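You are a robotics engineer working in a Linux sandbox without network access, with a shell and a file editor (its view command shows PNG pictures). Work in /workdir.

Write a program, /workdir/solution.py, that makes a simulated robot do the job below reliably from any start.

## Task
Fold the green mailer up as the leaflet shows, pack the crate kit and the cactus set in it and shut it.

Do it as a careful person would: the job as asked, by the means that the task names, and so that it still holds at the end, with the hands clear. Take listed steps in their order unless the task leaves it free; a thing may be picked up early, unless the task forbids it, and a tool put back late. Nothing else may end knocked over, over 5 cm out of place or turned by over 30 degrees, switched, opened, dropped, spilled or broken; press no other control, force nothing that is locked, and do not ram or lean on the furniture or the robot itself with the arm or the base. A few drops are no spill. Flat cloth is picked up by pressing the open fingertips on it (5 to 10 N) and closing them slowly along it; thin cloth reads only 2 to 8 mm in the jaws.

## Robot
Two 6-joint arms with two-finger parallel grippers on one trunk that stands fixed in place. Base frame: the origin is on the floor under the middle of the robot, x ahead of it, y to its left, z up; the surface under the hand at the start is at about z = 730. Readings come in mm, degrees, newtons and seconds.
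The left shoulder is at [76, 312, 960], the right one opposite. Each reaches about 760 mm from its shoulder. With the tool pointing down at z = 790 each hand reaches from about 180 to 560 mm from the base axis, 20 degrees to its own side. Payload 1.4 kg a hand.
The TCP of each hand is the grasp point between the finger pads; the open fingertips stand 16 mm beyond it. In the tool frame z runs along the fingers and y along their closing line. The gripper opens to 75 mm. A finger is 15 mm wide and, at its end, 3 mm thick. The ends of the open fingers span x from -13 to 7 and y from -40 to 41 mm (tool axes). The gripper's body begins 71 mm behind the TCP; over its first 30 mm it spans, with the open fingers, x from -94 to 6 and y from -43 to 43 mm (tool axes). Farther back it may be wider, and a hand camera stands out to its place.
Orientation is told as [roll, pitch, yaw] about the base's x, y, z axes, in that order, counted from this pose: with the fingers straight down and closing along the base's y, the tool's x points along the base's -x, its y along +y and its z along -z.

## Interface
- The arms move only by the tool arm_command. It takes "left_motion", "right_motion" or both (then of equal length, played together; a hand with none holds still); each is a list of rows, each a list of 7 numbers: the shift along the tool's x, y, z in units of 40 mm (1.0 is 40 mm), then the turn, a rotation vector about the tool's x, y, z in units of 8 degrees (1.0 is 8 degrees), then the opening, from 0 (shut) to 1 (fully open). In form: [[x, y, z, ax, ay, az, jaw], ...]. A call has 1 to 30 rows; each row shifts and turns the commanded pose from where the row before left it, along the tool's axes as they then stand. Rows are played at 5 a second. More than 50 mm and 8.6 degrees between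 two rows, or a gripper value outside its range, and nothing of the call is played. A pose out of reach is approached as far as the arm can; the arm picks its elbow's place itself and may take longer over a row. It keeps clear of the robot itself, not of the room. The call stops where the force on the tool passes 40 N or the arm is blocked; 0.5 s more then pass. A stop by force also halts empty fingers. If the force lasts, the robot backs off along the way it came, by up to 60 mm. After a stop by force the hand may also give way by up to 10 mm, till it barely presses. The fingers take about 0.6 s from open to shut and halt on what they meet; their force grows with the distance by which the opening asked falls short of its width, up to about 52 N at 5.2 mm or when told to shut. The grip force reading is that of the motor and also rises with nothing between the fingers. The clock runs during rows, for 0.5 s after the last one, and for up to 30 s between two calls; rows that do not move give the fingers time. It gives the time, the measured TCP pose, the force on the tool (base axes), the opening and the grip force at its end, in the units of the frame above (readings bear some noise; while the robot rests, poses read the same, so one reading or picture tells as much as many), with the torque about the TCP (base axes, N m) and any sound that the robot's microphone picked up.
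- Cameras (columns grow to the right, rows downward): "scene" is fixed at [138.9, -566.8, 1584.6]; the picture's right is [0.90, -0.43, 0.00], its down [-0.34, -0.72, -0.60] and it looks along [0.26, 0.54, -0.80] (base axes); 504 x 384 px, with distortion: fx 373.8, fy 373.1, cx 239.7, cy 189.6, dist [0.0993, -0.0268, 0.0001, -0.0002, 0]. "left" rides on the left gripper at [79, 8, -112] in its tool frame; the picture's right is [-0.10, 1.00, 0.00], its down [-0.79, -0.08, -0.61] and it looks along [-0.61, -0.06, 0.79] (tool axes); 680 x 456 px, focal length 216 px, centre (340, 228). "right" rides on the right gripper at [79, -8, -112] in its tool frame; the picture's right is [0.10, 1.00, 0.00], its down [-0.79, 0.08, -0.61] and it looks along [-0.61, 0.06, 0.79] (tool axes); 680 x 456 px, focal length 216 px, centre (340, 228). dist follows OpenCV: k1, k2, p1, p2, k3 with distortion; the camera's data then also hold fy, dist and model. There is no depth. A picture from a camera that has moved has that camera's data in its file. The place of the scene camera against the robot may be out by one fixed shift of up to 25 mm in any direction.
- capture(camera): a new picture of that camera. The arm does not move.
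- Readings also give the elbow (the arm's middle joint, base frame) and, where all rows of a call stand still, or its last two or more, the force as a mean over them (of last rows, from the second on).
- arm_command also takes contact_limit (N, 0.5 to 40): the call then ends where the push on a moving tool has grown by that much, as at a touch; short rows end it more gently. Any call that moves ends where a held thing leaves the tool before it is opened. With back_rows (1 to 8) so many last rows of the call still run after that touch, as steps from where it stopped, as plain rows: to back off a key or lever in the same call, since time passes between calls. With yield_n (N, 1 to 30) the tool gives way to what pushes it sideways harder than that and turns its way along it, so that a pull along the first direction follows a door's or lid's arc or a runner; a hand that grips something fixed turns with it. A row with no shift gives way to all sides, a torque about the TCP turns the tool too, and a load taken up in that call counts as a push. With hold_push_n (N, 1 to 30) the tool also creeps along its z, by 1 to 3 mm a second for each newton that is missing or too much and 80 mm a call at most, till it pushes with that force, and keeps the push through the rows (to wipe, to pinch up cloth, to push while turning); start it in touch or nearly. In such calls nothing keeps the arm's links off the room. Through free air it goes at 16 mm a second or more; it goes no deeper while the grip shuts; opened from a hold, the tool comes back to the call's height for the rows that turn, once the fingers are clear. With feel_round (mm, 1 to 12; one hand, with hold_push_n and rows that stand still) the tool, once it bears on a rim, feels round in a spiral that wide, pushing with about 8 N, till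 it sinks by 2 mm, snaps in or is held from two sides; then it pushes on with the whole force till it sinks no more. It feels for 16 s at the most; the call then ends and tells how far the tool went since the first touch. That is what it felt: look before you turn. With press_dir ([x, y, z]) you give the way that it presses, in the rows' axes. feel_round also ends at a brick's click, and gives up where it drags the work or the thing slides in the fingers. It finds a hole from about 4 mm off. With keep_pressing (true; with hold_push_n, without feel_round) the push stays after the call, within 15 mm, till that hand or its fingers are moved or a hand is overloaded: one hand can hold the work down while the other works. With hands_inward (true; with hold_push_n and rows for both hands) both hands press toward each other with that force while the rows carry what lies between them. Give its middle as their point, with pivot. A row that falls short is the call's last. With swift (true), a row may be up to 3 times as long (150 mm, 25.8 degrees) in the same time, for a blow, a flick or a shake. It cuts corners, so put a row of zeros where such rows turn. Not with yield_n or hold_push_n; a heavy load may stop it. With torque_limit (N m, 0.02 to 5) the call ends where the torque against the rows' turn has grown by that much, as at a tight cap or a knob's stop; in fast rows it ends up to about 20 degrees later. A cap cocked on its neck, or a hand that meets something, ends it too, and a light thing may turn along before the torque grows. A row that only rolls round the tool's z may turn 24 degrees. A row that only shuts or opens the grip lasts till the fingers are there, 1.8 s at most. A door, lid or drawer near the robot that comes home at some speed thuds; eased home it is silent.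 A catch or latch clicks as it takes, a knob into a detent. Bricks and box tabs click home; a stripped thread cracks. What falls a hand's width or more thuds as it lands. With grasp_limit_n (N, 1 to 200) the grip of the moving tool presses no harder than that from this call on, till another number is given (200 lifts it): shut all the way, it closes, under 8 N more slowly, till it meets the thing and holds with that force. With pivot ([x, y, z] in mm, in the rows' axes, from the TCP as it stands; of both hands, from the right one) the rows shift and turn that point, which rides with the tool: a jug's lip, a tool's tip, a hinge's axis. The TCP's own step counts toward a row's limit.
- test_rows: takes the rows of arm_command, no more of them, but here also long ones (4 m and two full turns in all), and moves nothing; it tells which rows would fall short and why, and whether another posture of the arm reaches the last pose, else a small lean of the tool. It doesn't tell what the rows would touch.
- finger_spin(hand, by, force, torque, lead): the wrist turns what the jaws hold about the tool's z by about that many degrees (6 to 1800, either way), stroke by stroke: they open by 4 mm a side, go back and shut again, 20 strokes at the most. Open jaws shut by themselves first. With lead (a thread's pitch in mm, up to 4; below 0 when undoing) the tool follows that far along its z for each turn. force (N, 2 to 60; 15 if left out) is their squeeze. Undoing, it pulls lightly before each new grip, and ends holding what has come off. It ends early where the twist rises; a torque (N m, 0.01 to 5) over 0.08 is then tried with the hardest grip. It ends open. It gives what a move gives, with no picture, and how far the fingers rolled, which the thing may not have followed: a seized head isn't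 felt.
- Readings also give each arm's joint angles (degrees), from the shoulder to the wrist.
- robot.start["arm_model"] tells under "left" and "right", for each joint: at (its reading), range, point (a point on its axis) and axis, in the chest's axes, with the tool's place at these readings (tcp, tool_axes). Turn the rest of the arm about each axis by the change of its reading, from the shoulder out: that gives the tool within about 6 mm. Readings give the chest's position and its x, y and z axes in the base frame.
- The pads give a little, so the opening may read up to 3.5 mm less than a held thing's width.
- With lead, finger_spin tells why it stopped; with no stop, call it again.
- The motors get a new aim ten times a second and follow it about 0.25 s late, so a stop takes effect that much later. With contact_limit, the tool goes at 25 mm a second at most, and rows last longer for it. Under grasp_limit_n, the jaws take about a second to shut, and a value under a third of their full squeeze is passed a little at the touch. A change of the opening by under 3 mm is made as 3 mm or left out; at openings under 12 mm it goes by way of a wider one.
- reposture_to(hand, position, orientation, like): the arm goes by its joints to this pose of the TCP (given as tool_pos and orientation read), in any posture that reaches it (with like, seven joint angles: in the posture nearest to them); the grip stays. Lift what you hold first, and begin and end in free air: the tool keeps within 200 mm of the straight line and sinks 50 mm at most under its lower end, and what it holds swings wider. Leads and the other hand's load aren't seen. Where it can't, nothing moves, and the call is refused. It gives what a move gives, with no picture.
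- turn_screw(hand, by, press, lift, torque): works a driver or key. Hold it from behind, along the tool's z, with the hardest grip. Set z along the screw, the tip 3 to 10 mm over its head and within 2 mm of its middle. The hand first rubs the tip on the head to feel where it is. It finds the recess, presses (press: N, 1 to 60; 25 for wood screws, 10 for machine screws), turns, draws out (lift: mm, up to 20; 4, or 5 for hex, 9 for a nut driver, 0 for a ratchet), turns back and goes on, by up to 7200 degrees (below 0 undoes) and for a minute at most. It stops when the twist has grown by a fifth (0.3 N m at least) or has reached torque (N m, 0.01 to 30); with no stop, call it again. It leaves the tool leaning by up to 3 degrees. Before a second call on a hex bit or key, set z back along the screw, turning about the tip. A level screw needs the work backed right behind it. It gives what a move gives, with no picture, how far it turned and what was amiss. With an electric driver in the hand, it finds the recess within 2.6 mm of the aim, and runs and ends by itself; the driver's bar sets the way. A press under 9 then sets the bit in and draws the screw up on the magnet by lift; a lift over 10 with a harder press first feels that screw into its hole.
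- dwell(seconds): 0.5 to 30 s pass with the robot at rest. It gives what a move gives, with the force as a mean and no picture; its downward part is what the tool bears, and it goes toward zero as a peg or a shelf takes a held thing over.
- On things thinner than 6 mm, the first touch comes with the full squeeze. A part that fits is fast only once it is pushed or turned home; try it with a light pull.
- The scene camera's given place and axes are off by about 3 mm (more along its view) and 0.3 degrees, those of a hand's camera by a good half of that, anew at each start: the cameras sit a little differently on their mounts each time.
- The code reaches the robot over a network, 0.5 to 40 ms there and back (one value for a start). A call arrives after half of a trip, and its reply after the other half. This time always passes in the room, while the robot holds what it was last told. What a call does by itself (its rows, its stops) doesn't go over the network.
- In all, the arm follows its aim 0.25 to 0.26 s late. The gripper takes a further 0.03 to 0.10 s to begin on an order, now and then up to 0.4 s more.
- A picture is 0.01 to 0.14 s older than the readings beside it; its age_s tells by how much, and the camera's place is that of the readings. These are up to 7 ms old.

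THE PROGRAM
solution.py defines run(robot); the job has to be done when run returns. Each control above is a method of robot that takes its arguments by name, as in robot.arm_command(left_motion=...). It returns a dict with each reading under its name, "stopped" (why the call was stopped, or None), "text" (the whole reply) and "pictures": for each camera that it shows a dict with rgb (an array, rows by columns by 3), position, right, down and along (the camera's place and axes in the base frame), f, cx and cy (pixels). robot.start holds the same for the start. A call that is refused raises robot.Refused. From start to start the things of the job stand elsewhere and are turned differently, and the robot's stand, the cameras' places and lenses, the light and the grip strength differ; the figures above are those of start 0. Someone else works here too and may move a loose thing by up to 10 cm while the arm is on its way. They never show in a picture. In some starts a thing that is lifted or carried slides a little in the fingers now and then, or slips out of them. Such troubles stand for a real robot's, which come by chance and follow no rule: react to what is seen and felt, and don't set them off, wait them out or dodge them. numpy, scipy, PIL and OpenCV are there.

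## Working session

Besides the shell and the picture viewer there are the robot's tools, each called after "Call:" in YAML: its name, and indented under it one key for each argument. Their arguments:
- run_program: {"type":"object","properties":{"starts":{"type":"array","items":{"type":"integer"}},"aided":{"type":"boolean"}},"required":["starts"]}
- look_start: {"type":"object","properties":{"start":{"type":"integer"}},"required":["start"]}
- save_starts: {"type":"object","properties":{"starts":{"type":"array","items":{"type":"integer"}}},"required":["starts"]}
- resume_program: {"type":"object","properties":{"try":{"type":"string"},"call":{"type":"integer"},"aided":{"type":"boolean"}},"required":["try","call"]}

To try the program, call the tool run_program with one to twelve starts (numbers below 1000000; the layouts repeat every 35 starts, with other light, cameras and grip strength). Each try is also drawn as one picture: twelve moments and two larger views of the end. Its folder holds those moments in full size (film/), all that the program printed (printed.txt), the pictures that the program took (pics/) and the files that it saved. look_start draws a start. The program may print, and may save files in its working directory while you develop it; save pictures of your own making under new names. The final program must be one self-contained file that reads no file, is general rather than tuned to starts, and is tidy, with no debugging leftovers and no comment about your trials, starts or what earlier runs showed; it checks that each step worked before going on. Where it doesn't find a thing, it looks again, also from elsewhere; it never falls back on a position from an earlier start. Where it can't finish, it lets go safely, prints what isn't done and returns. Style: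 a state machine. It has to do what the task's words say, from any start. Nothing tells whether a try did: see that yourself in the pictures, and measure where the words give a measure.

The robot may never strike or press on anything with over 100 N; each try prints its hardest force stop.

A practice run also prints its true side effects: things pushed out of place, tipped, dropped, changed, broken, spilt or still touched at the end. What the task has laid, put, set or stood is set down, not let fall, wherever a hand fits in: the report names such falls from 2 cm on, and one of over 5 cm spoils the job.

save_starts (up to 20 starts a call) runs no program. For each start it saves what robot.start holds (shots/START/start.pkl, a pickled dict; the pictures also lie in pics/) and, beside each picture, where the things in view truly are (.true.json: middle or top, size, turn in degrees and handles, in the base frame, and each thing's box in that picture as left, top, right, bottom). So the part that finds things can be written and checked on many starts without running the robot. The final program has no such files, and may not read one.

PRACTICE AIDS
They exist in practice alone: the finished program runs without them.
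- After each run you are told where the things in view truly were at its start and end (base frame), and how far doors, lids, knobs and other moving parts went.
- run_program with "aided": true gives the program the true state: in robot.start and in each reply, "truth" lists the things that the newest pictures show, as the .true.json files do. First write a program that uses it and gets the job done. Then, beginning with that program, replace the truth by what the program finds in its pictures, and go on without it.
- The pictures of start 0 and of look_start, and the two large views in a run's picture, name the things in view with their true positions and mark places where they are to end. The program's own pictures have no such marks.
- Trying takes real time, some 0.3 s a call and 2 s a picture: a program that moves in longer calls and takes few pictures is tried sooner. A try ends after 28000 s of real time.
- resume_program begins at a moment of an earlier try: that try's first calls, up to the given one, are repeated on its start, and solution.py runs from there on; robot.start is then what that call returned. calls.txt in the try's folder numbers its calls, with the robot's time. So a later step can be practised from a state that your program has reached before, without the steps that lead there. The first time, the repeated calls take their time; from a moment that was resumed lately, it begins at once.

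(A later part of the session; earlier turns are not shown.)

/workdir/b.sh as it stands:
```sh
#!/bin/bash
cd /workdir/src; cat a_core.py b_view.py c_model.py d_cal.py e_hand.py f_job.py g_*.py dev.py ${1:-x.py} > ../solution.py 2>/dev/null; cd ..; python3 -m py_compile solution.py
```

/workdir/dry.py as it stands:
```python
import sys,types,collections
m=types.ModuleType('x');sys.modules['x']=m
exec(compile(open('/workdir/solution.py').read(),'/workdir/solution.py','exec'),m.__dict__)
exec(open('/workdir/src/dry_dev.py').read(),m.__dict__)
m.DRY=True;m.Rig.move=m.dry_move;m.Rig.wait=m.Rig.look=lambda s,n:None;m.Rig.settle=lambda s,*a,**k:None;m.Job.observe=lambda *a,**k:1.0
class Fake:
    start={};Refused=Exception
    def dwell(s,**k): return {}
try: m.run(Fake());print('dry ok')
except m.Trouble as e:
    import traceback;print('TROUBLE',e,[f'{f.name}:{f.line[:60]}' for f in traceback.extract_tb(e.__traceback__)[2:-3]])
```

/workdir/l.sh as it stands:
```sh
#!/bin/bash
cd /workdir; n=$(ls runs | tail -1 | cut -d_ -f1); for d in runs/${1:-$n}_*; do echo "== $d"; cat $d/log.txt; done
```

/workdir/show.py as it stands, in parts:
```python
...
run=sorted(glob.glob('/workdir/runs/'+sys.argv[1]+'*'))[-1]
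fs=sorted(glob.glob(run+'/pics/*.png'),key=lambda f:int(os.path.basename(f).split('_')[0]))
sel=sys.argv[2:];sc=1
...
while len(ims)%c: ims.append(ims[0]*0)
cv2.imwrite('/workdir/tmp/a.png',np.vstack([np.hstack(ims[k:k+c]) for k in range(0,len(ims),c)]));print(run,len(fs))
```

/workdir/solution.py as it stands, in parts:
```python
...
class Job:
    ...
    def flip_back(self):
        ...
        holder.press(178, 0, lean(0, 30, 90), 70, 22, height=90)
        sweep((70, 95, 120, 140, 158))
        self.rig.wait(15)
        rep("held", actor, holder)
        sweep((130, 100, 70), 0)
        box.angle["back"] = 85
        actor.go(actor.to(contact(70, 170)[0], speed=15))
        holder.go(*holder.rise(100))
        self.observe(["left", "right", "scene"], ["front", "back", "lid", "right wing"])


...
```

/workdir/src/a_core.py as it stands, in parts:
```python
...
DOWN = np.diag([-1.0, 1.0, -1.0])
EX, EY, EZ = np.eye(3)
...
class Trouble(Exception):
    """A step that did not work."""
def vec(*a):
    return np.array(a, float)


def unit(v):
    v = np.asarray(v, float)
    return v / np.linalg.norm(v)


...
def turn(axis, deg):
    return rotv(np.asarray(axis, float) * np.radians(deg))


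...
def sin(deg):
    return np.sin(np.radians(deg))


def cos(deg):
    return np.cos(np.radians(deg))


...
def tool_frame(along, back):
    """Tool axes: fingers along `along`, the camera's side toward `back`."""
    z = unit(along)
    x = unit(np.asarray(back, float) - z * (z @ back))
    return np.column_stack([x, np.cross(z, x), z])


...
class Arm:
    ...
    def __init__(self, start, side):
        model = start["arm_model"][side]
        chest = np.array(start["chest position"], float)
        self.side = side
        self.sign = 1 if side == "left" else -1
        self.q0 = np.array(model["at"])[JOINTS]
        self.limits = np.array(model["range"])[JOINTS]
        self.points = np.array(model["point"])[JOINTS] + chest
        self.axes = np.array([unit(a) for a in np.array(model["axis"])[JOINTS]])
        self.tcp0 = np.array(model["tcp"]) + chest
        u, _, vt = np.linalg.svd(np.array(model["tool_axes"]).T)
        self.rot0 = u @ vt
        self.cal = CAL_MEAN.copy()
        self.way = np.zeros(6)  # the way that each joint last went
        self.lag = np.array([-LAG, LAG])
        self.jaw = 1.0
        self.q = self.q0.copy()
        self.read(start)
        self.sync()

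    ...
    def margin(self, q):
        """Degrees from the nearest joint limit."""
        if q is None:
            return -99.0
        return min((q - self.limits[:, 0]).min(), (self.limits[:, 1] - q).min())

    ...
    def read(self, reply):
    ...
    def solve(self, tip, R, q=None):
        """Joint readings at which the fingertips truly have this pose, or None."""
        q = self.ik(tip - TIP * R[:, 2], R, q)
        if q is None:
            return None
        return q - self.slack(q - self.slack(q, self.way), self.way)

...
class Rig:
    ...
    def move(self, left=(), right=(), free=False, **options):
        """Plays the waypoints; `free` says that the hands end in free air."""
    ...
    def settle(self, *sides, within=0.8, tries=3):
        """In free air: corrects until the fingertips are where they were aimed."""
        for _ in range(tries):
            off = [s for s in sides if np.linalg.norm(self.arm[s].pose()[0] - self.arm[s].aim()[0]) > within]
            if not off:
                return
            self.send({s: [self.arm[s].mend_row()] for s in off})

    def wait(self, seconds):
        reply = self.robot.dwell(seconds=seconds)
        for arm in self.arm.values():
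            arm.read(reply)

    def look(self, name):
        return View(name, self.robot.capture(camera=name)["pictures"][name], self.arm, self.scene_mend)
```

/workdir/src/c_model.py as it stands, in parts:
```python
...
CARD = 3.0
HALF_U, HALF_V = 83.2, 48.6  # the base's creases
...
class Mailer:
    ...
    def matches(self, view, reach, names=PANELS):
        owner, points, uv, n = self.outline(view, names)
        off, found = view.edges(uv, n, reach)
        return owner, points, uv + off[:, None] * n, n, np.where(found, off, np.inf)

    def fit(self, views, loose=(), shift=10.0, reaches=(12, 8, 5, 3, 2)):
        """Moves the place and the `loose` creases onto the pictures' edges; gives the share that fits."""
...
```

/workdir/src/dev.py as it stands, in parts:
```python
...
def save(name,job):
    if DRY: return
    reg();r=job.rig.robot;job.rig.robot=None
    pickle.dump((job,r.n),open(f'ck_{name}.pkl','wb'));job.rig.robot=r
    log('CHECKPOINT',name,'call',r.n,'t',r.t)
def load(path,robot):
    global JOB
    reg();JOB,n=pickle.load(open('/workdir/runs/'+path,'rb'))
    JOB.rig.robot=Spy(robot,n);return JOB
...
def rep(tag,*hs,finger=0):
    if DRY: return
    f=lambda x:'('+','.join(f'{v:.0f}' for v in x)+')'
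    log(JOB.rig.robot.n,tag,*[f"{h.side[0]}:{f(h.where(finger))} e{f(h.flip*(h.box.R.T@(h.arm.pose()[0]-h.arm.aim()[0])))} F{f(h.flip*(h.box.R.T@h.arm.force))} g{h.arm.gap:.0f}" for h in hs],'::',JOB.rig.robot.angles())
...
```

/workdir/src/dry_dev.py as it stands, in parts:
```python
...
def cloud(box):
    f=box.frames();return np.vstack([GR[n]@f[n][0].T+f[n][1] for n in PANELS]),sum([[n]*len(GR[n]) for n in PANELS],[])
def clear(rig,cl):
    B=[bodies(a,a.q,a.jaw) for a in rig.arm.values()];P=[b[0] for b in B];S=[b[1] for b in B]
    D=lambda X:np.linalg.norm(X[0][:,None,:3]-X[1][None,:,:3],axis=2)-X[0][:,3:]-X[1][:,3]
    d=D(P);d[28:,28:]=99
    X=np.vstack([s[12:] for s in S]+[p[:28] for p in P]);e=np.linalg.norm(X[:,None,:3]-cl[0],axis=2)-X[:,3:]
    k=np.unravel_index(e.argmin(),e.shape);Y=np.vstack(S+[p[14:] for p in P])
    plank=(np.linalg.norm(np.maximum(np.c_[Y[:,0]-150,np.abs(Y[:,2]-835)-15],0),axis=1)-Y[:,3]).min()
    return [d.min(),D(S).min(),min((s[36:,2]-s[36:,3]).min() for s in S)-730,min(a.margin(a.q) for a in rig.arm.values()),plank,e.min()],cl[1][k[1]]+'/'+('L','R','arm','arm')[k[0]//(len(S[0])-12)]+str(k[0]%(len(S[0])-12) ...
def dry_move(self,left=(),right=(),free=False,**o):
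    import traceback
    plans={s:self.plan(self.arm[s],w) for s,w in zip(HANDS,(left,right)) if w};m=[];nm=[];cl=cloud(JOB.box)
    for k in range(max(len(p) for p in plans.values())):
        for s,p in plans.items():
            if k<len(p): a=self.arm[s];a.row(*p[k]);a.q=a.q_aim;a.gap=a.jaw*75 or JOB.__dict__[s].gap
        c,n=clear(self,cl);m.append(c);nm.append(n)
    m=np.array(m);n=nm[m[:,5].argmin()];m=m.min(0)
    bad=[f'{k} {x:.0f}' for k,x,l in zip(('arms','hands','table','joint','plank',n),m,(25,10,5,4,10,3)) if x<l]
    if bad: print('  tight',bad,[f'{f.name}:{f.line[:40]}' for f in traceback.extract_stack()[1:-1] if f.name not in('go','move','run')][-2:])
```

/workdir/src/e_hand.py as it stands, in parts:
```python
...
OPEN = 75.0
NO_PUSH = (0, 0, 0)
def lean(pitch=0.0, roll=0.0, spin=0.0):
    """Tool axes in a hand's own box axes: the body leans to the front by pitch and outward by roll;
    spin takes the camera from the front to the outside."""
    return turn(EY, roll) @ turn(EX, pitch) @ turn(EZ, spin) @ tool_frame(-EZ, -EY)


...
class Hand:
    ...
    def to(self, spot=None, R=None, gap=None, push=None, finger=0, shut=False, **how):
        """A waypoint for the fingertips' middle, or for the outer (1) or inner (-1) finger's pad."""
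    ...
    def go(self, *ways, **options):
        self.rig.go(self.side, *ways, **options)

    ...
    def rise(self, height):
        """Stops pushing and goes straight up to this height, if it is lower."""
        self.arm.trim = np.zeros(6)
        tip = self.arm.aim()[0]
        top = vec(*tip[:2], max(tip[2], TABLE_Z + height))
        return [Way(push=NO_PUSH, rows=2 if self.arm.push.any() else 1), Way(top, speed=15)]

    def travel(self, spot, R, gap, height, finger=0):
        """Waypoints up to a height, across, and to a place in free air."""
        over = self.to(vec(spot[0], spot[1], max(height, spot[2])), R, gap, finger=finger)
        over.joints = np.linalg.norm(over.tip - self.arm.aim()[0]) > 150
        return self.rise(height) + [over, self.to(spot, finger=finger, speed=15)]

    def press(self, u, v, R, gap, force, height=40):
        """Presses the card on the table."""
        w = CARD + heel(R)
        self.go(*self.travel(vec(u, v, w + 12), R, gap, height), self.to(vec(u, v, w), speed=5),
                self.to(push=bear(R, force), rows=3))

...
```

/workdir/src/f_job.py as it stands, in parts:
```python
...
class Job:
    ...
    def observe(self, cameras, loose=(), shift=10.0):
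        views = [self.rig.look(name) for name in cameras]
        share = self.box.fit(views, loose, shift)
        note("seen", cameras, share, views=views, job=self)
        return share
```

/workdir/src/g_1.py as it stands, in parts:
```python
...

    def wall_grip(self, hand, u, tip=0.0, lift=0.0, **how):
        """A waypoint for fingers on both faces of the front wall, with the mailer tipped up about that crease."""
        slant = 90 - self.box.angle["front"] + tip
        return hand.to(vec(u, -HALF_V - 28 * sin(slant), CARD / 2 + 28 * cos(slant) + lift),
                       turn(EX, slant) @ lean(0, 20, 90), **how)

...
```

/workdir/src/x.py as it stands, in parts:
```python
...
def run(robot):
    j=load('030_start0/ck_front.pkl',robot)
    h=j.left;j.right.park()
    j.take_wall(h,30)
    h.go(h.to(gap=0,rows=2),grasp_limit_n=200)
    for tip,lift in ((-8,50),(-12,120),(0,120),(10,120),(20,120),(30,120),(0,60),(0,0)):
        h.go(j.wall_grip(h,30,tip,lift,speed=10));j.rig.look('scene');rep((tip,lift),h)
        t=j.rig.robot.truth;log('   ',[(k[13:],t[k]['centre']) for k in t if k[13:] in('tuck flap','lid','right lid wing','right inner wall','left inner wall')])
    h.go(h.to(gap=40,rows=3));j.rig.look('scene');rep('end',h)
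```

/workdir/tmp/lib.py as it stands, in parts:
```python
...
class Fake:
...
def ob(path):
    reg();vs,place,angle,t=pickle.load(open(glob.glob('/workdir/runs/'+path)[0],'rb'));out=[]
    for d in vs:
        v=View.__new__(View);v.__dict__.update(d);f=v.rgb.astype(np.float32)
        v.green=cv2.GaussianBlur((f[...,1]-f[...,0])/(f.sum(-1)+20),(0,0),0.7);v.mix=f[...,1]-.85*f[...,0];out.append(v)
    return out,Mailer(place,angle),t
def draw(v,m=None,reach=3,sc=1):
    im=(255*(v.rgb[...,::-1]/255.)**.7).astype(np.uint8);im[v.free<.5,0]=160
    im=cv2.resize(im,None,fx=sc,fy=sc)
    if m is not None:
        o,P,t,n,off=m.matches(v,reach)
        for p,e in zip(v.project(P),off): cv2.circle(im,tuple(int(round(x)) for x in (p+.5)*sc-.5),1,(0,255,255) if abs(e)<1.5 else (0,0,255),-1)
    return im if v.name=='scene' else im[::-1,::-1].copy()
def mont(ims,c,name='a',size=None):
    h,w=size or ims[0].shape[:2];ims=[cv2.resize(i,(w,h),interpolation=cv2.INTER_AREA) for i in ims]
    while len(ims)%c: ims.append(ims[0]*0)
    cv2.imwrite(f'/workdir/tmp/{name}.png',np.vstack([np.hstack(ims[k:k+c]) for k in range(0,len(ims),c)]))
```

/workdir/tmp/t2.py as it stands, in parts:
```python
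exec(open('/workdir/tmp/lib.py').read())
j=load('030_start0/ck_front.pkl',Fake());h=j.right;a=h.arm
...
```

```bash
cd /workdir
cat > tmp/k1.py <<'E'
exec(open('/workdir/tmp/lib.py').read())
DRY=True
j=load('030_start0/ck_front.pkl',Fake());h=j.right;a=h.arm;box=j.box
j.left.arm.q=j.left.arm.solve(vec(270,380,900),DOWN)
def pose(th,r,u,psi,tau,lift=0,pull=0):
    out,over=vec(0,cos(th),sin(th)),vec(0,-sin(th),cos(th))
    body=(EX*cos(psi)+out*sin(psi))*cos(tau)+over*sin(tau)
    return vec(u,HALF_V-pull,1.5+lift)+r*out,tool_frame(-body,out)
for x0 in (350,410):
  box.place=vec(x0,0,-90)
  for th,lift,pull in ((0,75,50),(30,0,0),(60,0,0),(95,0,0),(120,0,0),(145,0,0)):
    box.angle['back']=th;box.place=vec(x0-pull,0,-90);cl=cloud(box);cl=(cl[0]+EZ*lift,cl[1]);keep=[n not in('lid','right wing') for n in cl[1]];cl=(cl[0][keep],[n for n,k in zip(cl[1],keep) if k])
    for r,u in ((115,62),(115,85)):
      o=[]
      for psi in range(-30,51,10):
        s,R=pose(th,r,u,psi,8,lift);w=h.to(s,R);q=a.solve(w.tip,w.R)
        if a.margin(q)<3: o.append('   .    ');continue
        a.q=q;a.jaw=.2;c,n=clear(j.rig,cl);o.append(f'{c[3]:2.0f}/{min(c[2],c[5]):3.0f}{n.split("/")[0].replace("right ","")[0]} ')
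      print(x0,f'{th:3d}',r,u,''.join(o))
E
python3 tmp/k1.py
```

```text
350   0 115 62    .       .     9/ -2b    .       .       .       .       .       .    
350   0 115 85    .       .     5/ 10b    .       .       .       .       .       .    
350  30 115 62    .       .       .       .       .       .       .       .       .    
350  30 115 85    .       .       .       .       .       .       .       .       .    
350  60 115 62    .       .       .       .       .       .       .       .       .    
350  60 115 85    .       .       .       .       .       .       .       .       .    
350  95 115 62    .       .       .       .       .       .       .       .       .    
350  95 115 85    .       .       .       .       .       .       .       .       .    
350 120 115 62    .       .       .       .       .       .       .       .       .    
350 120 115 85    .       .       .       .       .       .       .       .       .    
350 145 115 62    .       .       .       .       .       .       .       .       .    
350 145 115 85    .       .       .       .       .       .       .       .       .    
410   0 115 62  5/-19i 13/ -7b  7/ -3b    .       .       .       .       .       .    
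410   0 115 85  4/-16i 13/ -3b  3/ 10b    .       .       .       .       .       .    
410  30 115 62    .       .       .       .       .       .       .       .       .    
410  30 115 85    .       .       .       .       .       .       .       .       .    
410  60 115 62    .       .       .       .       .       .       .       .       .    
410  60 115 85    .       .       .       .       .       .       .       .       .    
410  95 115 62    .       .       .       .       .       .       .       .       .    
410  95 115 85    .       .       .       .       .       .       .       .       .    
410 120 115 62    .       .       .       .       .       .       .       .       .    
410 120 115 85    .       .       .       .       .       .       .       .       .    
410 145 115 62    .       .       .       .       .       .       .       .       .    
410 145 115 85    .       .       .       .       .       .       .       .       .    
```

```bash
cd /workdir && cat > tmp/k2.py <<'E'
exec(open('/workdir/tmp/k1.py').read().split('for x0')[0])
print(a.limits.T);print(a.points)
box.place=vec(385,0,-90)
q=None
for th,lift,psi,tau in ((0,75,-15,8),(30,0,-15,8),(60,0,-15,8),(60,0,20,8),(95,0,20,8),(95,0,40,8),(145,0,40,8),(145,0,20,0)):
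    s,R=pose(th,115,85,psi,tau,lift);w=h.to(s,R);q=a.solve(w.tip,w.R,q);print(th,psi,q)
E
python3 tmp/k2.py
```

```text
[[-148.  -88.    2.  -88.    2. -118.]
 [ 173.  118.  175.   88.  178.  118.]]
[[  60.2 -300.   919. ]
 [  77.4 -310.2  959.9]
 [  98.6 -322.9 1222.7]
 [ 315.1 -452.3 1225.4]
 [ 349.2 -472.7 1151.5]
 [ 315.3 -452.8 1116.1]]
0 -15 [   5.7   60.1  113.5  -60.9   23.4 -109. ]
30 -15 [   6.    78.8  106.7  -94.    24.4 -118.3]
60 -15 [   6.3   84.   105.3 -118.4   23.9 -128.1]
60 20 [   2.5   54.9   92.9   31.9   21.  -232.8]
95 20 [   3.5   42.4  129.1  -26.7   24.  -233. ]
95 40 [   6.8   28.7  127.4    0.4   43.5 -240.3]
145 40 [  12.4   69.5  157.1 -115.4   53.7 -245.4]
145 20 [   4.5   61.   144.6  -85.4   25.1 -259.8]
```

```bash
cd /workdir && cat > tmp/k3.py <<'E'
exec(open('/workdir/tmp/k1.py').read().split('for x0')[0])
def best(w):
    c=[a.solve(w.tip,w.R,q) for q in (None,vec(5,60,100,0,25,0),vec(5,60,100,-50,25,60),vec(5,60,100,50,25,-60),vec(5,40,120,0,45,90),vec(5,40,120,0,45,-90))]
    return max(c,key=a.margin)
for cam in (-1,1):
 for x0 in (385,):
  for th,lift,pull in ((0,75,50),(30,0,0),(60,0,0),(95,0,0),(120,0,0),(145,0,0)):
    box.angle['back']=th;box.place=vec(x0-pull,0,-90);cl=cloud(box);cl=(cl[0]+EZ*lift,cl[1]);keep=[n not in('lid','right wing') for n in cl[1]];cl=(cl[0][keep],[n for n,k in zip(cl[1],keep) if k])
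    for r,u in ((115,85),):
      o=[]
      for psi in range(-40,51,10):
        s,R=pose(th,r,u,psi,8,lift);R=R*vec(cam,cam,1);w=h.to(s,R);q=best(w)
        if a.margin(q)<3: o.append('      .      ');continue
        a.q=q;a.jaw=.2;c,n=clear(j.rig,cl);o.append(f'{q[3]:3.0f},{q[5]:4.0f}/{min(c[2],c[5]):3.0f}{n.split("/")[0].replace("right ","")[0]}')
      print(cam,f'{th:3d}',' '.join(o))
E
python3 tmp/k3.py
```

```text
-1   0 -80,  78/-12o -71,  76/-10i -59,  72/ -6i -38,  61/ 10i  11,  29/ 33i       .             .             .             .             .      
-1  30       .             .             .       -63,  54/  2i -14,  21/ 15i  63, -26/ 29t       .             .             .             .      
-1  60       .             .             .             .       -50,  13/ 23i   8, -26/ 45t  41, -44/ 38t  60, -51/ 32t  74, -53/ 24t       .      
-1  95       .             .             .             .             .       -46, -31/ 44t -19, -44/ 37t  -3, -49/ 30t   8, -49/ 22t  17, -48/ 11t
-1 120       .             .             .             .             .             .       -69, -49/ 38t -54, -52/ 30t -41, -51/ 21t -29, -48/ 10t
-1 145       .             .             .             .             .             .             .             .             .             .      
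1   0       .             .       -79,-105/ -2b -61,-114/ 10b       .             .             .             .             .             .      
1  30       .             .             .             .             .             .             .             .             .             .      
1  60       .             .             .             .             .             .             .             .             .             .      
1  95       .             .             .             .             .             .             .             .             .             .      
1 120       .             .             .             .             .             .             .             .             .             .      
1 145       .             .             .             .             .             .             .             .             .             .      
```

```bash
cd /workdir && python3 - <<'E'
s=open('src/g_1.py').read()
i=s.index('    def wall_grip')
open('src/g_1.py','w').write(s[:i].rstrip('\n')+'\n')
open('src/g_2.py','w').write('''
    def wall_grip(self, hand, u, tip=0.0, shift=(0, 0, 0), **how):
        """A waypoint for fingers on both faces of the front wall, which leans out by `tip` more than at rest."""
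        slant = 90 - self.box.angle["front"] + tip
        return hand.to(vec(u, -HALF_V - 28 * sin(slant), CARD / 2 + 28 * cos(slant)) + shift,
                       turn(EX, slant) @ lean(0, 22, 90), **how)

    def take_wall(self, hand, u):
        hand.go(*hand.travel(vec(u + 15, -HALF_V - 5, 72), lean(4, 22, 90), 40, 75), self.wall_grip(hand, u, speed=10), free=True)
        self.rig.settle(hand.side, within=1.5)
        hand.go(hand.to(gap=0, rows=4), grasp_limit_n=200)
        rep("took", hand)
        if hand.arm.gap < 0.8:
            raise Trouble("the fingers missed the front wall")

    def raise_back(self):
        actor, holder, box = self.right, self.left, self.box
        body, far = unit([1, -0.2, 0.26]), 115.0

        def fork(rise, angle, u=72, shift=(0, 0, 0), **how):
            out = vec(0, cos(angle), sin(angle))
            hinge = vec(u, -HALF_V, CARD / 2) + 2 * HALF_V * vec(0, cos(rise), sin(rise))
            return actor.to(hinge + far * out + shift, tool_frame(-body, -out), **how)

        up = vec(0, -20, 70)
        self.take_wall(holder, 25)
        holder.go(self.wall_grip(holder, 25, 0, (0, 0, 15), speed=8), self.wall_grip(holder, 25, 29, up, speed=10))
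        actor.go(*actor.rise(110), fork(0, 0, 175, up + vec(0, -20, 28), gap=OPEN, joints=True), fork(0, 0, 72, up, speed=15))
        self.rig.look("scene"); rep("over wing", actor, holder)
        actor.go(actor.to(gap=0, rows=4), grasp_limit_n=200)
        rep("clamped", actor)
        self.rig.move(left=[self.wall_grip(holder, 25, 17, rows=8)], right=[fork(16, 16, rows=8)])
        holder.go(holder.to(gap=36, rows=3), self.wall_grip(holder, 40, 17, (0, -10, 40), speed=12),
                  holder.to(vec(20, -5, 72), lean(0, 15, 90), speed=15), holder.to(vec(20, -5, 24), speed=12))
        self.rig.look("scene"); rep("released", actor, holder)
        self.rig.move(left=[holder.to(vec(20, -5, CARD + 1.5), rows=6), holder.to(push=(0, 0, -18), rows=3)],
                      right=[fork(0, 31, push=(0, -0.8, 1.4), rows=6), actor.to(rows=3)])
        self.rig.look("scene"); rep("pressed", actor, holder)
        actor.go(actor.to(gap=20, rows=2),
                 *[fork(0, t, shift=vec(0, -sin(t), cos(t)) * 6, push=vec(0, -sin(t), cos(t)) * 1.5, speed=10) for t in (45, 60, 75, 90)])
        self.rig.wait(6)
        self.rig.look("scene"); rep("up", actor, holder)
        box.angle["back"] = 54
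        actor.go(fork(0, 72, push=NO_PUSH, speed=10), fork(0, 58, gap=45, speed=10), fork(0, 58, 150, (0, -15, 20), speed=15))
        actor.go(*actor.rise(170))
        holder.go(*holder.rise(100))
        self.observe(["left", "right", "scene"], ["front", "back"])

    def set_back(self):
        actor, holder, box = self.right, self.left, self.box

        def contact(angle, u=45, **how):
            out, over = vec(0, cos(angle), sin(angle)), vec(0, -sin(angle), cos(angle))
            r = np.interp(angle, (60, 140), (108, 90))
            R = turn(EZ, np.interp(angle, (0, 70), (-28, -5))) @ lean(0, 54)
            return actor.to(vec(u, HALF_V, CARD / 2) + r * out - 8 * over, R, 0, **how)

        first = box.angle["back"] - 15
        holder.press(175, 0, lean(0, 30, 90), 72, 20, height=90)
        actor.go(*actor.rise(150), contact(first, 150, joints=True), contact(first + 5, 100, speed=15), contact(75, 60, speed=10))
        for t in (95, 120, 140, 153):
            box.angle["back"] = min(t, 143)
            actor.go(contact(t, push=1.6 * vec(0, -sin(t), cos(t)), speed=8))
            self.rig.look("scene"); rep(t, actor)
        self.rig.wait(15)
        rep("held", actor, holder)
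        box.angle["back"] = 85
        actor.go(*[contact(t, push=NO_PUSH, speed=12) for t in (130, 100, 70)], contact(70, 170, speed=15))
        holder.go(*holder.rise(100))
        self.observe(["left", "right", "scene"], ["front", "back", "lid", "right wing"])
''')
E
cat > src/x.py <<'E'
@guard
def run(robot):
    j=load('030_start0/ck_front.pkl',robot)
    j.raise_back();save('raised',j);j.set_back();save('back',j)
E
./b.sh && python3 dry.py
```

```text
  tight ['arms -3', 'hands -4'] ['raise_back:self.take_wall(holder, 25)', 'take_wall:hand.go(*hand.travel(vec(u + 15, -HALF_V']
  tight ['arms -3', 'hands 3'] ['raise_back:self.take_wall(holder, 25)', 'take_wall:hand.go(hand.to(gap=0, rows=4), grasp_li']
TROUBLE the fingers missed the front wall []
```

```bash
cd /workdir && sed -i 's/a.gap=a.jaw\*75 or JOB.__dict__\[s\].gap/a.gap=max(2,a.jaw*75 or JOB.__dict__[s].gap)/' src/dry_dev.py && sed -i 's/^        self.take_wall(holder, 25)/        actor.park()\n        self.take_wall(holder, 25)/' src/g_2.py && ./b.sh && python3 dry.py
```

```text
  tight ['right wing/R12 -2'] ['raise_back:actor.go(fork(0, 72, push=NO_PUSH, speed']
  tight ['right wing/R13 -5'] ['set_back:actor.go(*actor.rise(150), contact(first']
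  tight ['right wing/R24 -0'] ['set_back:actor.go(contact(t, push=1.6 * vec(0, -s']
  tight ['right wing/R12 1'] ['set_back:actor.go(contact(t, push=1.6 * vec(0, -s']
  tight ['right wing/R25 -8'] ['set_back:actor.go(*[contact(t, push=NO_PUSH, spee']
dry ok
```

Call:
resume_program:
  try: "030_start0"
  call: 77
  aided: true

```text
start 0: the program ran to its end; ended at 252 s after 37 calls; force stops 0; side effects: none; picture: runs/037_start0/film.png
truly, at the start (base frame, mm): green mailer middle [398.0, 28.0, 731.0], turned -102.0 degrees; crate kit middle [585.0, 206.0, 738.0], turned -118.0 degrees; green mailer inside top [402.0, 27.0, 733.0], turned -102.0 degrees; cactus set middle [526.0, -179.0, 738.0], turned -158.0 degrees; stair tread middle [271.0, -570.0, 772.0], turned -180.0 degrees; stair tread middle [368.0, -570.0, 772.0], turned -180.0 degrees; newel post middle [470.0, -542.0, 769.0], turned 180.0 degrees; glazed roof panel middle [118.0, -560.0, 738.0], turned 180.0 degrees; stair tread middle [271.0, -662.0, 772.0], turned -180.0 degrees; stair tread middle [368.0, -662.0, 772.0], turned -180.0 degrees; pole sleeve middle [520.0, -542.0, 763.0], turned 180.0 degrees; green mailer left inner wall middle [434.0, 200.0, 731.0], turned to -0.0 degrees (shut 90.0, open 0.0); tiled stair base middle [520.0, -675.0, 839.0], turned 180.0 degrees; green mailer right inner wall middle [363.0, -145.0, 731.0], turned to -0.0 degrees (shut 90.0, open 0.0); green mailer left wall top middle [428.0, 169.0, 731.0], turned to -0.0 degrees (shut 90.0, open 0.0); green mailer right wall top middle [369.0, -114.0, 731.0], turned to -0.0 degrees (shut 90.0, open 0.0)
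truly, at the end (base frame, mm): green mailer middle [366.0, -14.0, 732.0], turned -91.0 degrees; crate kit middle [585.0, 206.0, 738.0], turned -118.0 degrees; green mailer inside top [370.0, -14.0, 733.0], turned -91.0 degrees; cactus set middle [526.0, -179.0, 738.0], turned -158.0 degrees; green mailer right lid wing middle [495.0, -108.0, 798.0], turned to 12.1 degrees (shut 90.0, open 0.0); green mailer left inner wall middle [368.0, 162.0, 731.0], turned to 0.4 degrees (shut 90.0, open 0.0); green mailer left wall top middle [368.0, 131.0, 732.0], turned to -0.4 degrees (shut 90.0, open 0.0); green mailer right back ear middle [436.0, -116.0, 748.0], turned to 0.0 degrees (shut 90.0, open 0.0); green mailer left front ear middle [314.0, 87.0, 759.0], turned to -7.6 degrees (shut 90.0, open 0.0); green mailer left outer wall middle [367.0, 98.0, 732.0], turned to -0.0 degrees (shut 90.0, open 0.0); green mailer right inner wall middle [364.0, -191.0, 733.0], turned to 1.2 degrees (shut 90.0, open 0.0); green mailer left back ear middle [438.0, 86.0, 748.0], turned to 1.2 degrees (shut 90.0, open 0.0); green mailer right wall top middle [365.0, -159.0, 732.0], turned to 1.1 degrees (shut 90.0, open 0.0); green mailer right outer wall middle [365.0, -127.0, 732.0], turned to 0.4 degrees (shut 90.0, open 0.0); green mailer left lid wing middle [500.0, 77.0, 795.0], turned to 0.2 degrees (shut 90.0, open 0.0); green mailer right front ear middle [311.0, -114.0, 759.0], turned to -8.1 degrees (shut 90.0, open 0.0)
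truly, parts that move: green mailer left inner wall turns from 90 (shut) to 0 (open) degrees: -0 at the start, -0 to 5.6 on the way, 0.4 at the end; green mailer right inner wall turns from 90 (shut) to 0 (open) degrees: -0 at the start, -0 to 1.2 on the way, 1.2 at the end; green mailer left wall top turns from 90 (shut) to 0 (open) degrees: -0 at the start, -0.4 to 1.1 on the way, -0.4 at the end; green mailer right wall top turns from 90 (shut) to 0 (open) degrees: -0 at the start, -0.1 to 1.2 on the way, 1.1 at the end; green mailer right front ear turns from 90 (shut) to 0 (open) degrees: -8.1 at the start, -8.1 to -8.1 on the way, -8.1 at the end; green mailer front wall turns from 90 (shut) to 0 (open) degrees: 85.5 at the start, 56.3 to 85.6 on the way, 85 at the end; green mailer left front ear turns from 90 (shut) to 0 (open) degrees: -8.1 at the start, -8.1 to -7.6 on the way, -7.6 at the end; green mailer left outer wall turns from 90 (shut) to 0 (open) degrees: 0 at the start, 0 to 4.6 on the way, -0 at the end
```

```bash
cd /workdir && ./l.sh
```

```text
== runs/037_start0
80 took l:(24,-49,29) e(-1,1,-1) F(2,-0,1) g2 :: F=86 Lfe=-8 Rfe=-8 |389,0,-95
83 over wing r:(75,147,72) e(1,2,1) F(0,-1,2) g74 l:(25,-86,90) e(0,-2,-4) F(-1,1,-1) g2 :: F=56 Lfe=-8 Rfe=-8 |363,2,-95 tilt 2
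84 clamped r:(74,149,73) e(0,5,2) F(1,0,0) g2 :: F=62 lid=-2 Lfe=-8 Rfe=-8 Rw=15 |363,2,-95 tilt 4
87 released r:(73,163,62) e(1,7,2) F(0,-1,1) g2 l:(19,-5,27) e(-1,-0,2) F(-0,-0,1) g36 :: F=85 B=4 lid=3 Lfe=-8 Lo=5 Rfe=-8 Rw=12 |378,-8,-93 tilt 11
89 pressed r:(72,150,60) e(-0,3,-1) F(-0,3,-1) g2 l:(18,-6,3) e(-2,-1,-1) F(-0,-0,18) g36 :: F=85 B=23 lid=5 Lfe=-8 Lo=3 Rw=20 |369,-15,-89 tilt 2
92 up r:(81,57,112) e(9,14,-5) F(2,6,-3) g21 l:(19,-8,2) e(-1,-3,-3) F(0,0,18) g36 :: F=85 B=74 lid=2 tuck=-12 Lfe=-8 Rw=26 |366,-14,-91
98 seen ['left', 'right', 'scene'] 0.42 [366.6  -7.5 -89.6] F=104/85 Lfe=0/-8 Rfe=0/-8 Rw=0/12 :: F=85 B=37 Lfe=-8 Rw=12 |366,-14,-91
CHECKPOINT raised call 98 t 212.60
102 95 r:(44,38,100) e(-1,-9,-2) F(-0,3,-1) g0 :: F=85 B=37 Lfe=-8 Rfe=-8 Rw=12 |366,-14,-91
104 120 r:(46,0,81) e(1,-8,-6) F(0,1,0) g0 :: F=85 B=37 Lfe=-8 Rfe=-8 Rw=12 |366,-14,-91
106 140 r:(46,-22,60) e(1,-7,-6) F(1,1,-1) g0 :: F=85 B=37 Lfe=-8 Rfe=-8 Rw=12 |366,-14,-91
108 153 r:(48,-34,44) e(3,-7,-5) F(1,1,2) g0 :: F=85 B=37 Lfe=-8 Rfe=-8 |366,-14,-91
109 held r:(48,-35,44) e(3,-8,-6) F(1,-0,1) g0 l:(176,-3,4) e(1,-4,-4) F(1,2,18) g72 :: F=85 B=37 Lfe=-8 Rfe=-8 |366,-14,-91
114 seen ['left', 'right', 'scene'] 0.43 [365.   -6.4 -88.7] F=114/85 lid=7/0 Lfe=0/-8 Rfe=0/-8 Rw=-1/12 :: Lfe=-8 Rfe=-8 Rw=12 |366,-14,-91
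CHECKPOINT back call 114 t 251.90
```

```bash
cd /workdir && cat > crop.py <<'E'
#!/usr/bin/env python3
"""crop.py RUN nums.. : zoomed scene crops (or hand pictures) -> tmp/a.png"""
import sys,glob,cv2,numpy as np,os,json
run=sorted(glob.glob('/workdir/runs/'+sys.argv[1]+'*'))[-1];ims=[]
for n in sys.argv[2:]:
    f=[f for f in glob.glob(run+'/pics/*.png') if int(os.path.basename(f).split('_')[0])==int(n)][0];im=cv2.imread(f)
    if 'scene' in f:
        c=json.load(open(f[:-3]+'json'));d=np.array([390,0,790])-c['position'];z=d@c['along']
        x,y=int(c['cx']+c['f']*(d@c['right'])/z),int(c['cy']+c['f']*(d@c['down'])/z);k=int(c['f']/z*210)
        im=cv2.resize(cv2.getRectSubPix(im,(2*k,2*k),(x,y)),(400,400),interpolation=cv2.INTER_CUBIC)
    else: im=cv2.resize(im[::-1,::-1],(596,400),interpolation=cv2.INTER_AREA)
    im=(255*(im/255.)**.7).astype(np.uint8);cv2.putText(im,n,(5,18),0,0.6,(0,255,255),2);ims.append(im)
cv2.imwrite('/workdir/tmp/a.png',np.hstack(ims))
E
chmod +x crop.py; ./crop.py 037 92 96 97
```

```text
Traceback (most recent call last):
  File "/workdir/./crop.py", line 6, in <module>
    f=[f for f in glob.glob(run+'/pics/*.png') if int(os.path.basename(f).split('_')[0])==int(n)][0];im=cv2.imread(f)
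      ~~~~~~~~~~~~~~~~~~~~~~~~~~~~~~~~~~~~~~~~~~~~~~~~~~~~~~~~~~~~~~~~~~~~~~~~~~~~~~~~~~~~~~~~~~~^^^
IndexError: list index out of range
```

View /workdir/tmp/a.png

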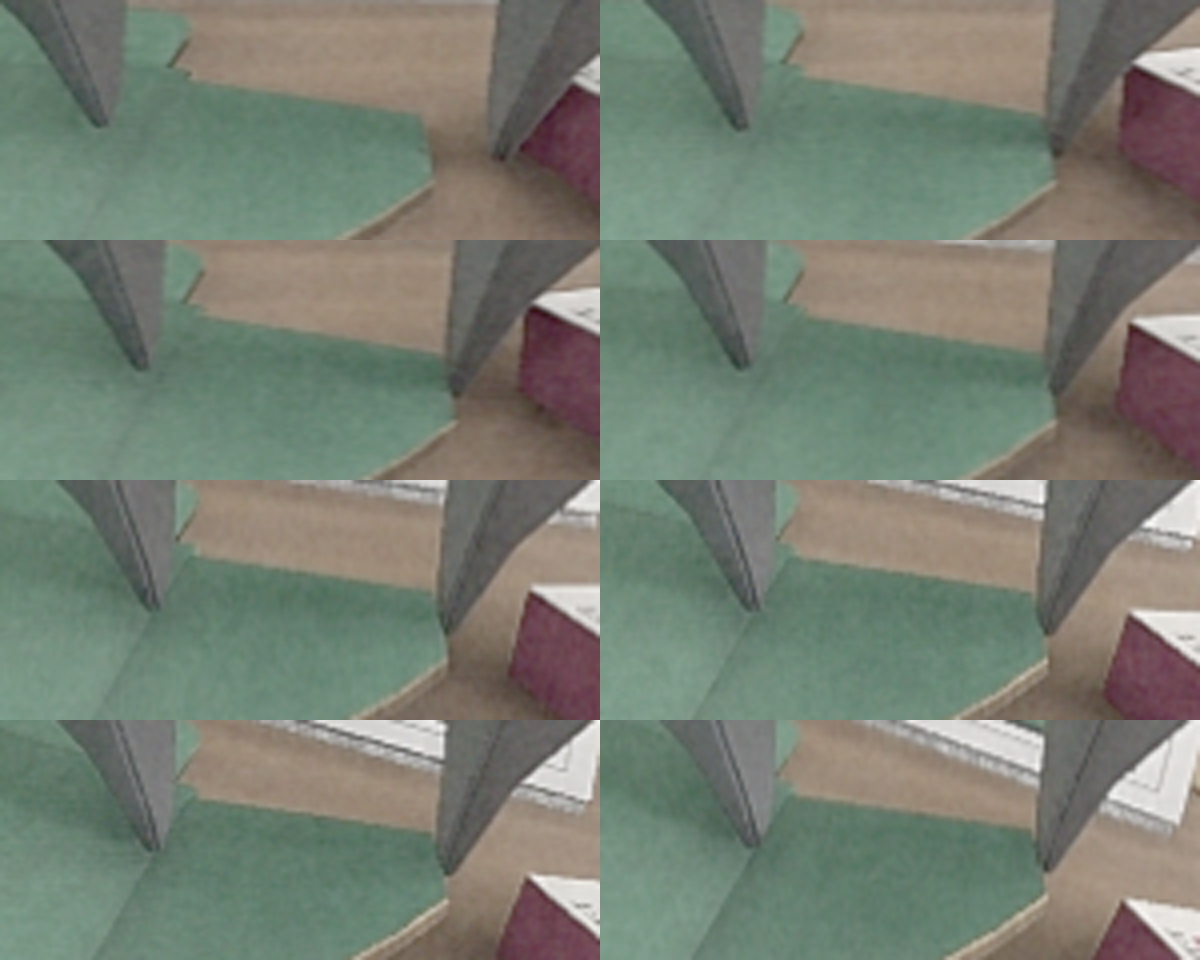

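```bash
cd /workdir && ls runs/037_start0/pics/*.png | xargs -n1 basename | tr '\n' ' '; tail -22 runs/037_start0/calls.txt | cut -c1-90
```

```text
103_right.png 111_scene.png 115_scene.png 117_scene.png 121_scene.png 125_left.png 126_right.png 127_scene.png 132_scene.png 134_scene.png 136_scene.png 138_scene.png 143_left.png 144_right.png 145_scene.png 93 208.8 s arm_command
94 210.3 s arm_command
95 212.6 s arm_command
96 212.6 s capture
97 212.7 s capture
98 212.7 s capture
99 216.9 s arm_command
100 222.7 s arm_command
101 224.4 s arm_command
102 224.4 s capture
103 226.2 s arm_command
104 226.2 s capture
105 227.8 s arm_command
106 227.8 s capture
107 228.9 s arm_command
108 228.9 s capture
109 244.4 s dwell
110 249.6 s arm_command
111 251.9 s arm_command
112 251.9 s capture
113 251.9 s capture
114 252.0 s capture
```

```bash
cd /workdir && python3 - <<'E'
s=open('crop.py').read()
s=s.replace("f=[f for f in glob.glob(run+'/pics/*.png') if int(os.path.basename(f).split('_')[0])==int(n)][0]","f=sorted(glob.glob(run+'/pics/*.png'),key=lambda f:int(os.path.basename(f).split('_')[0]))[int(n)]").replace("nums..","indices (0=first, -1=last)..")
open('crop.py','w').write(s)
E
rm tmp/a.png; ./crop.py 037 4 5 7
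```

```text
(no output)
```

View /workdir/tmp/a.png

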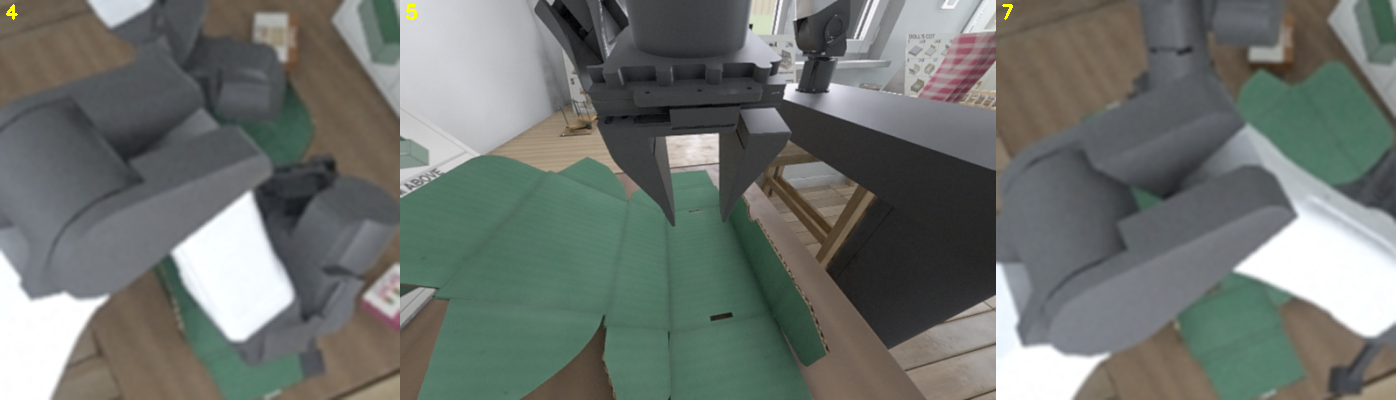

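```bash
cd /workdir
cat > tmp/o1.py <<'E'
exec(open('/workdir/tmp/lib.py').read())
ims=[]
for p in ('037_start0/ob_098.pkl','037_start0/ob_114.pkl'):
    vs,m,t=ob(p);m.angle.update(t);s=m.fit(vs,[],10);print(s,m.place);s=m.fit(vs,['front','back','lid']);print(s,m.place,[round(m.angle[k],1) for k in ('front','back','lid')],t['front'],t['back'])
    for v in vs:
        off=m.matches(v,3)[4];print('  ',v.name,len(off),(np.abs(off)<1.5).mean().round(2),np.isfinite(off).mean().round(2))
    ims+=[draw(v,m) for v in vs[:2]]
mont(ims,2,size=(400,600))
E
python3 tmp/o1.py
```

```text
0.5780487804878048 [365.5  -5.7 -88.9]
0.5364077669902912 [365.   -6.2 -89.2] [np.float64(85.1), np.float64(33.3), np.float64(5.1)] 85.1 37.4
   left 175 0.52 0.95
   right 145 0.45 0.95
   scene 92 0.65 0.8
0.6617862371888726 [364.8  -6.2 -88.7]
0.6715542521994134 [364.7  -7.8 -88.8] [np.float64(85.3), np.float64(34.4), np.float64(0.6)] 85.0 36.7
   left 285 0.65 0.89
   right 207 0.57 0.99
   scene 190 0.79 0.96
```

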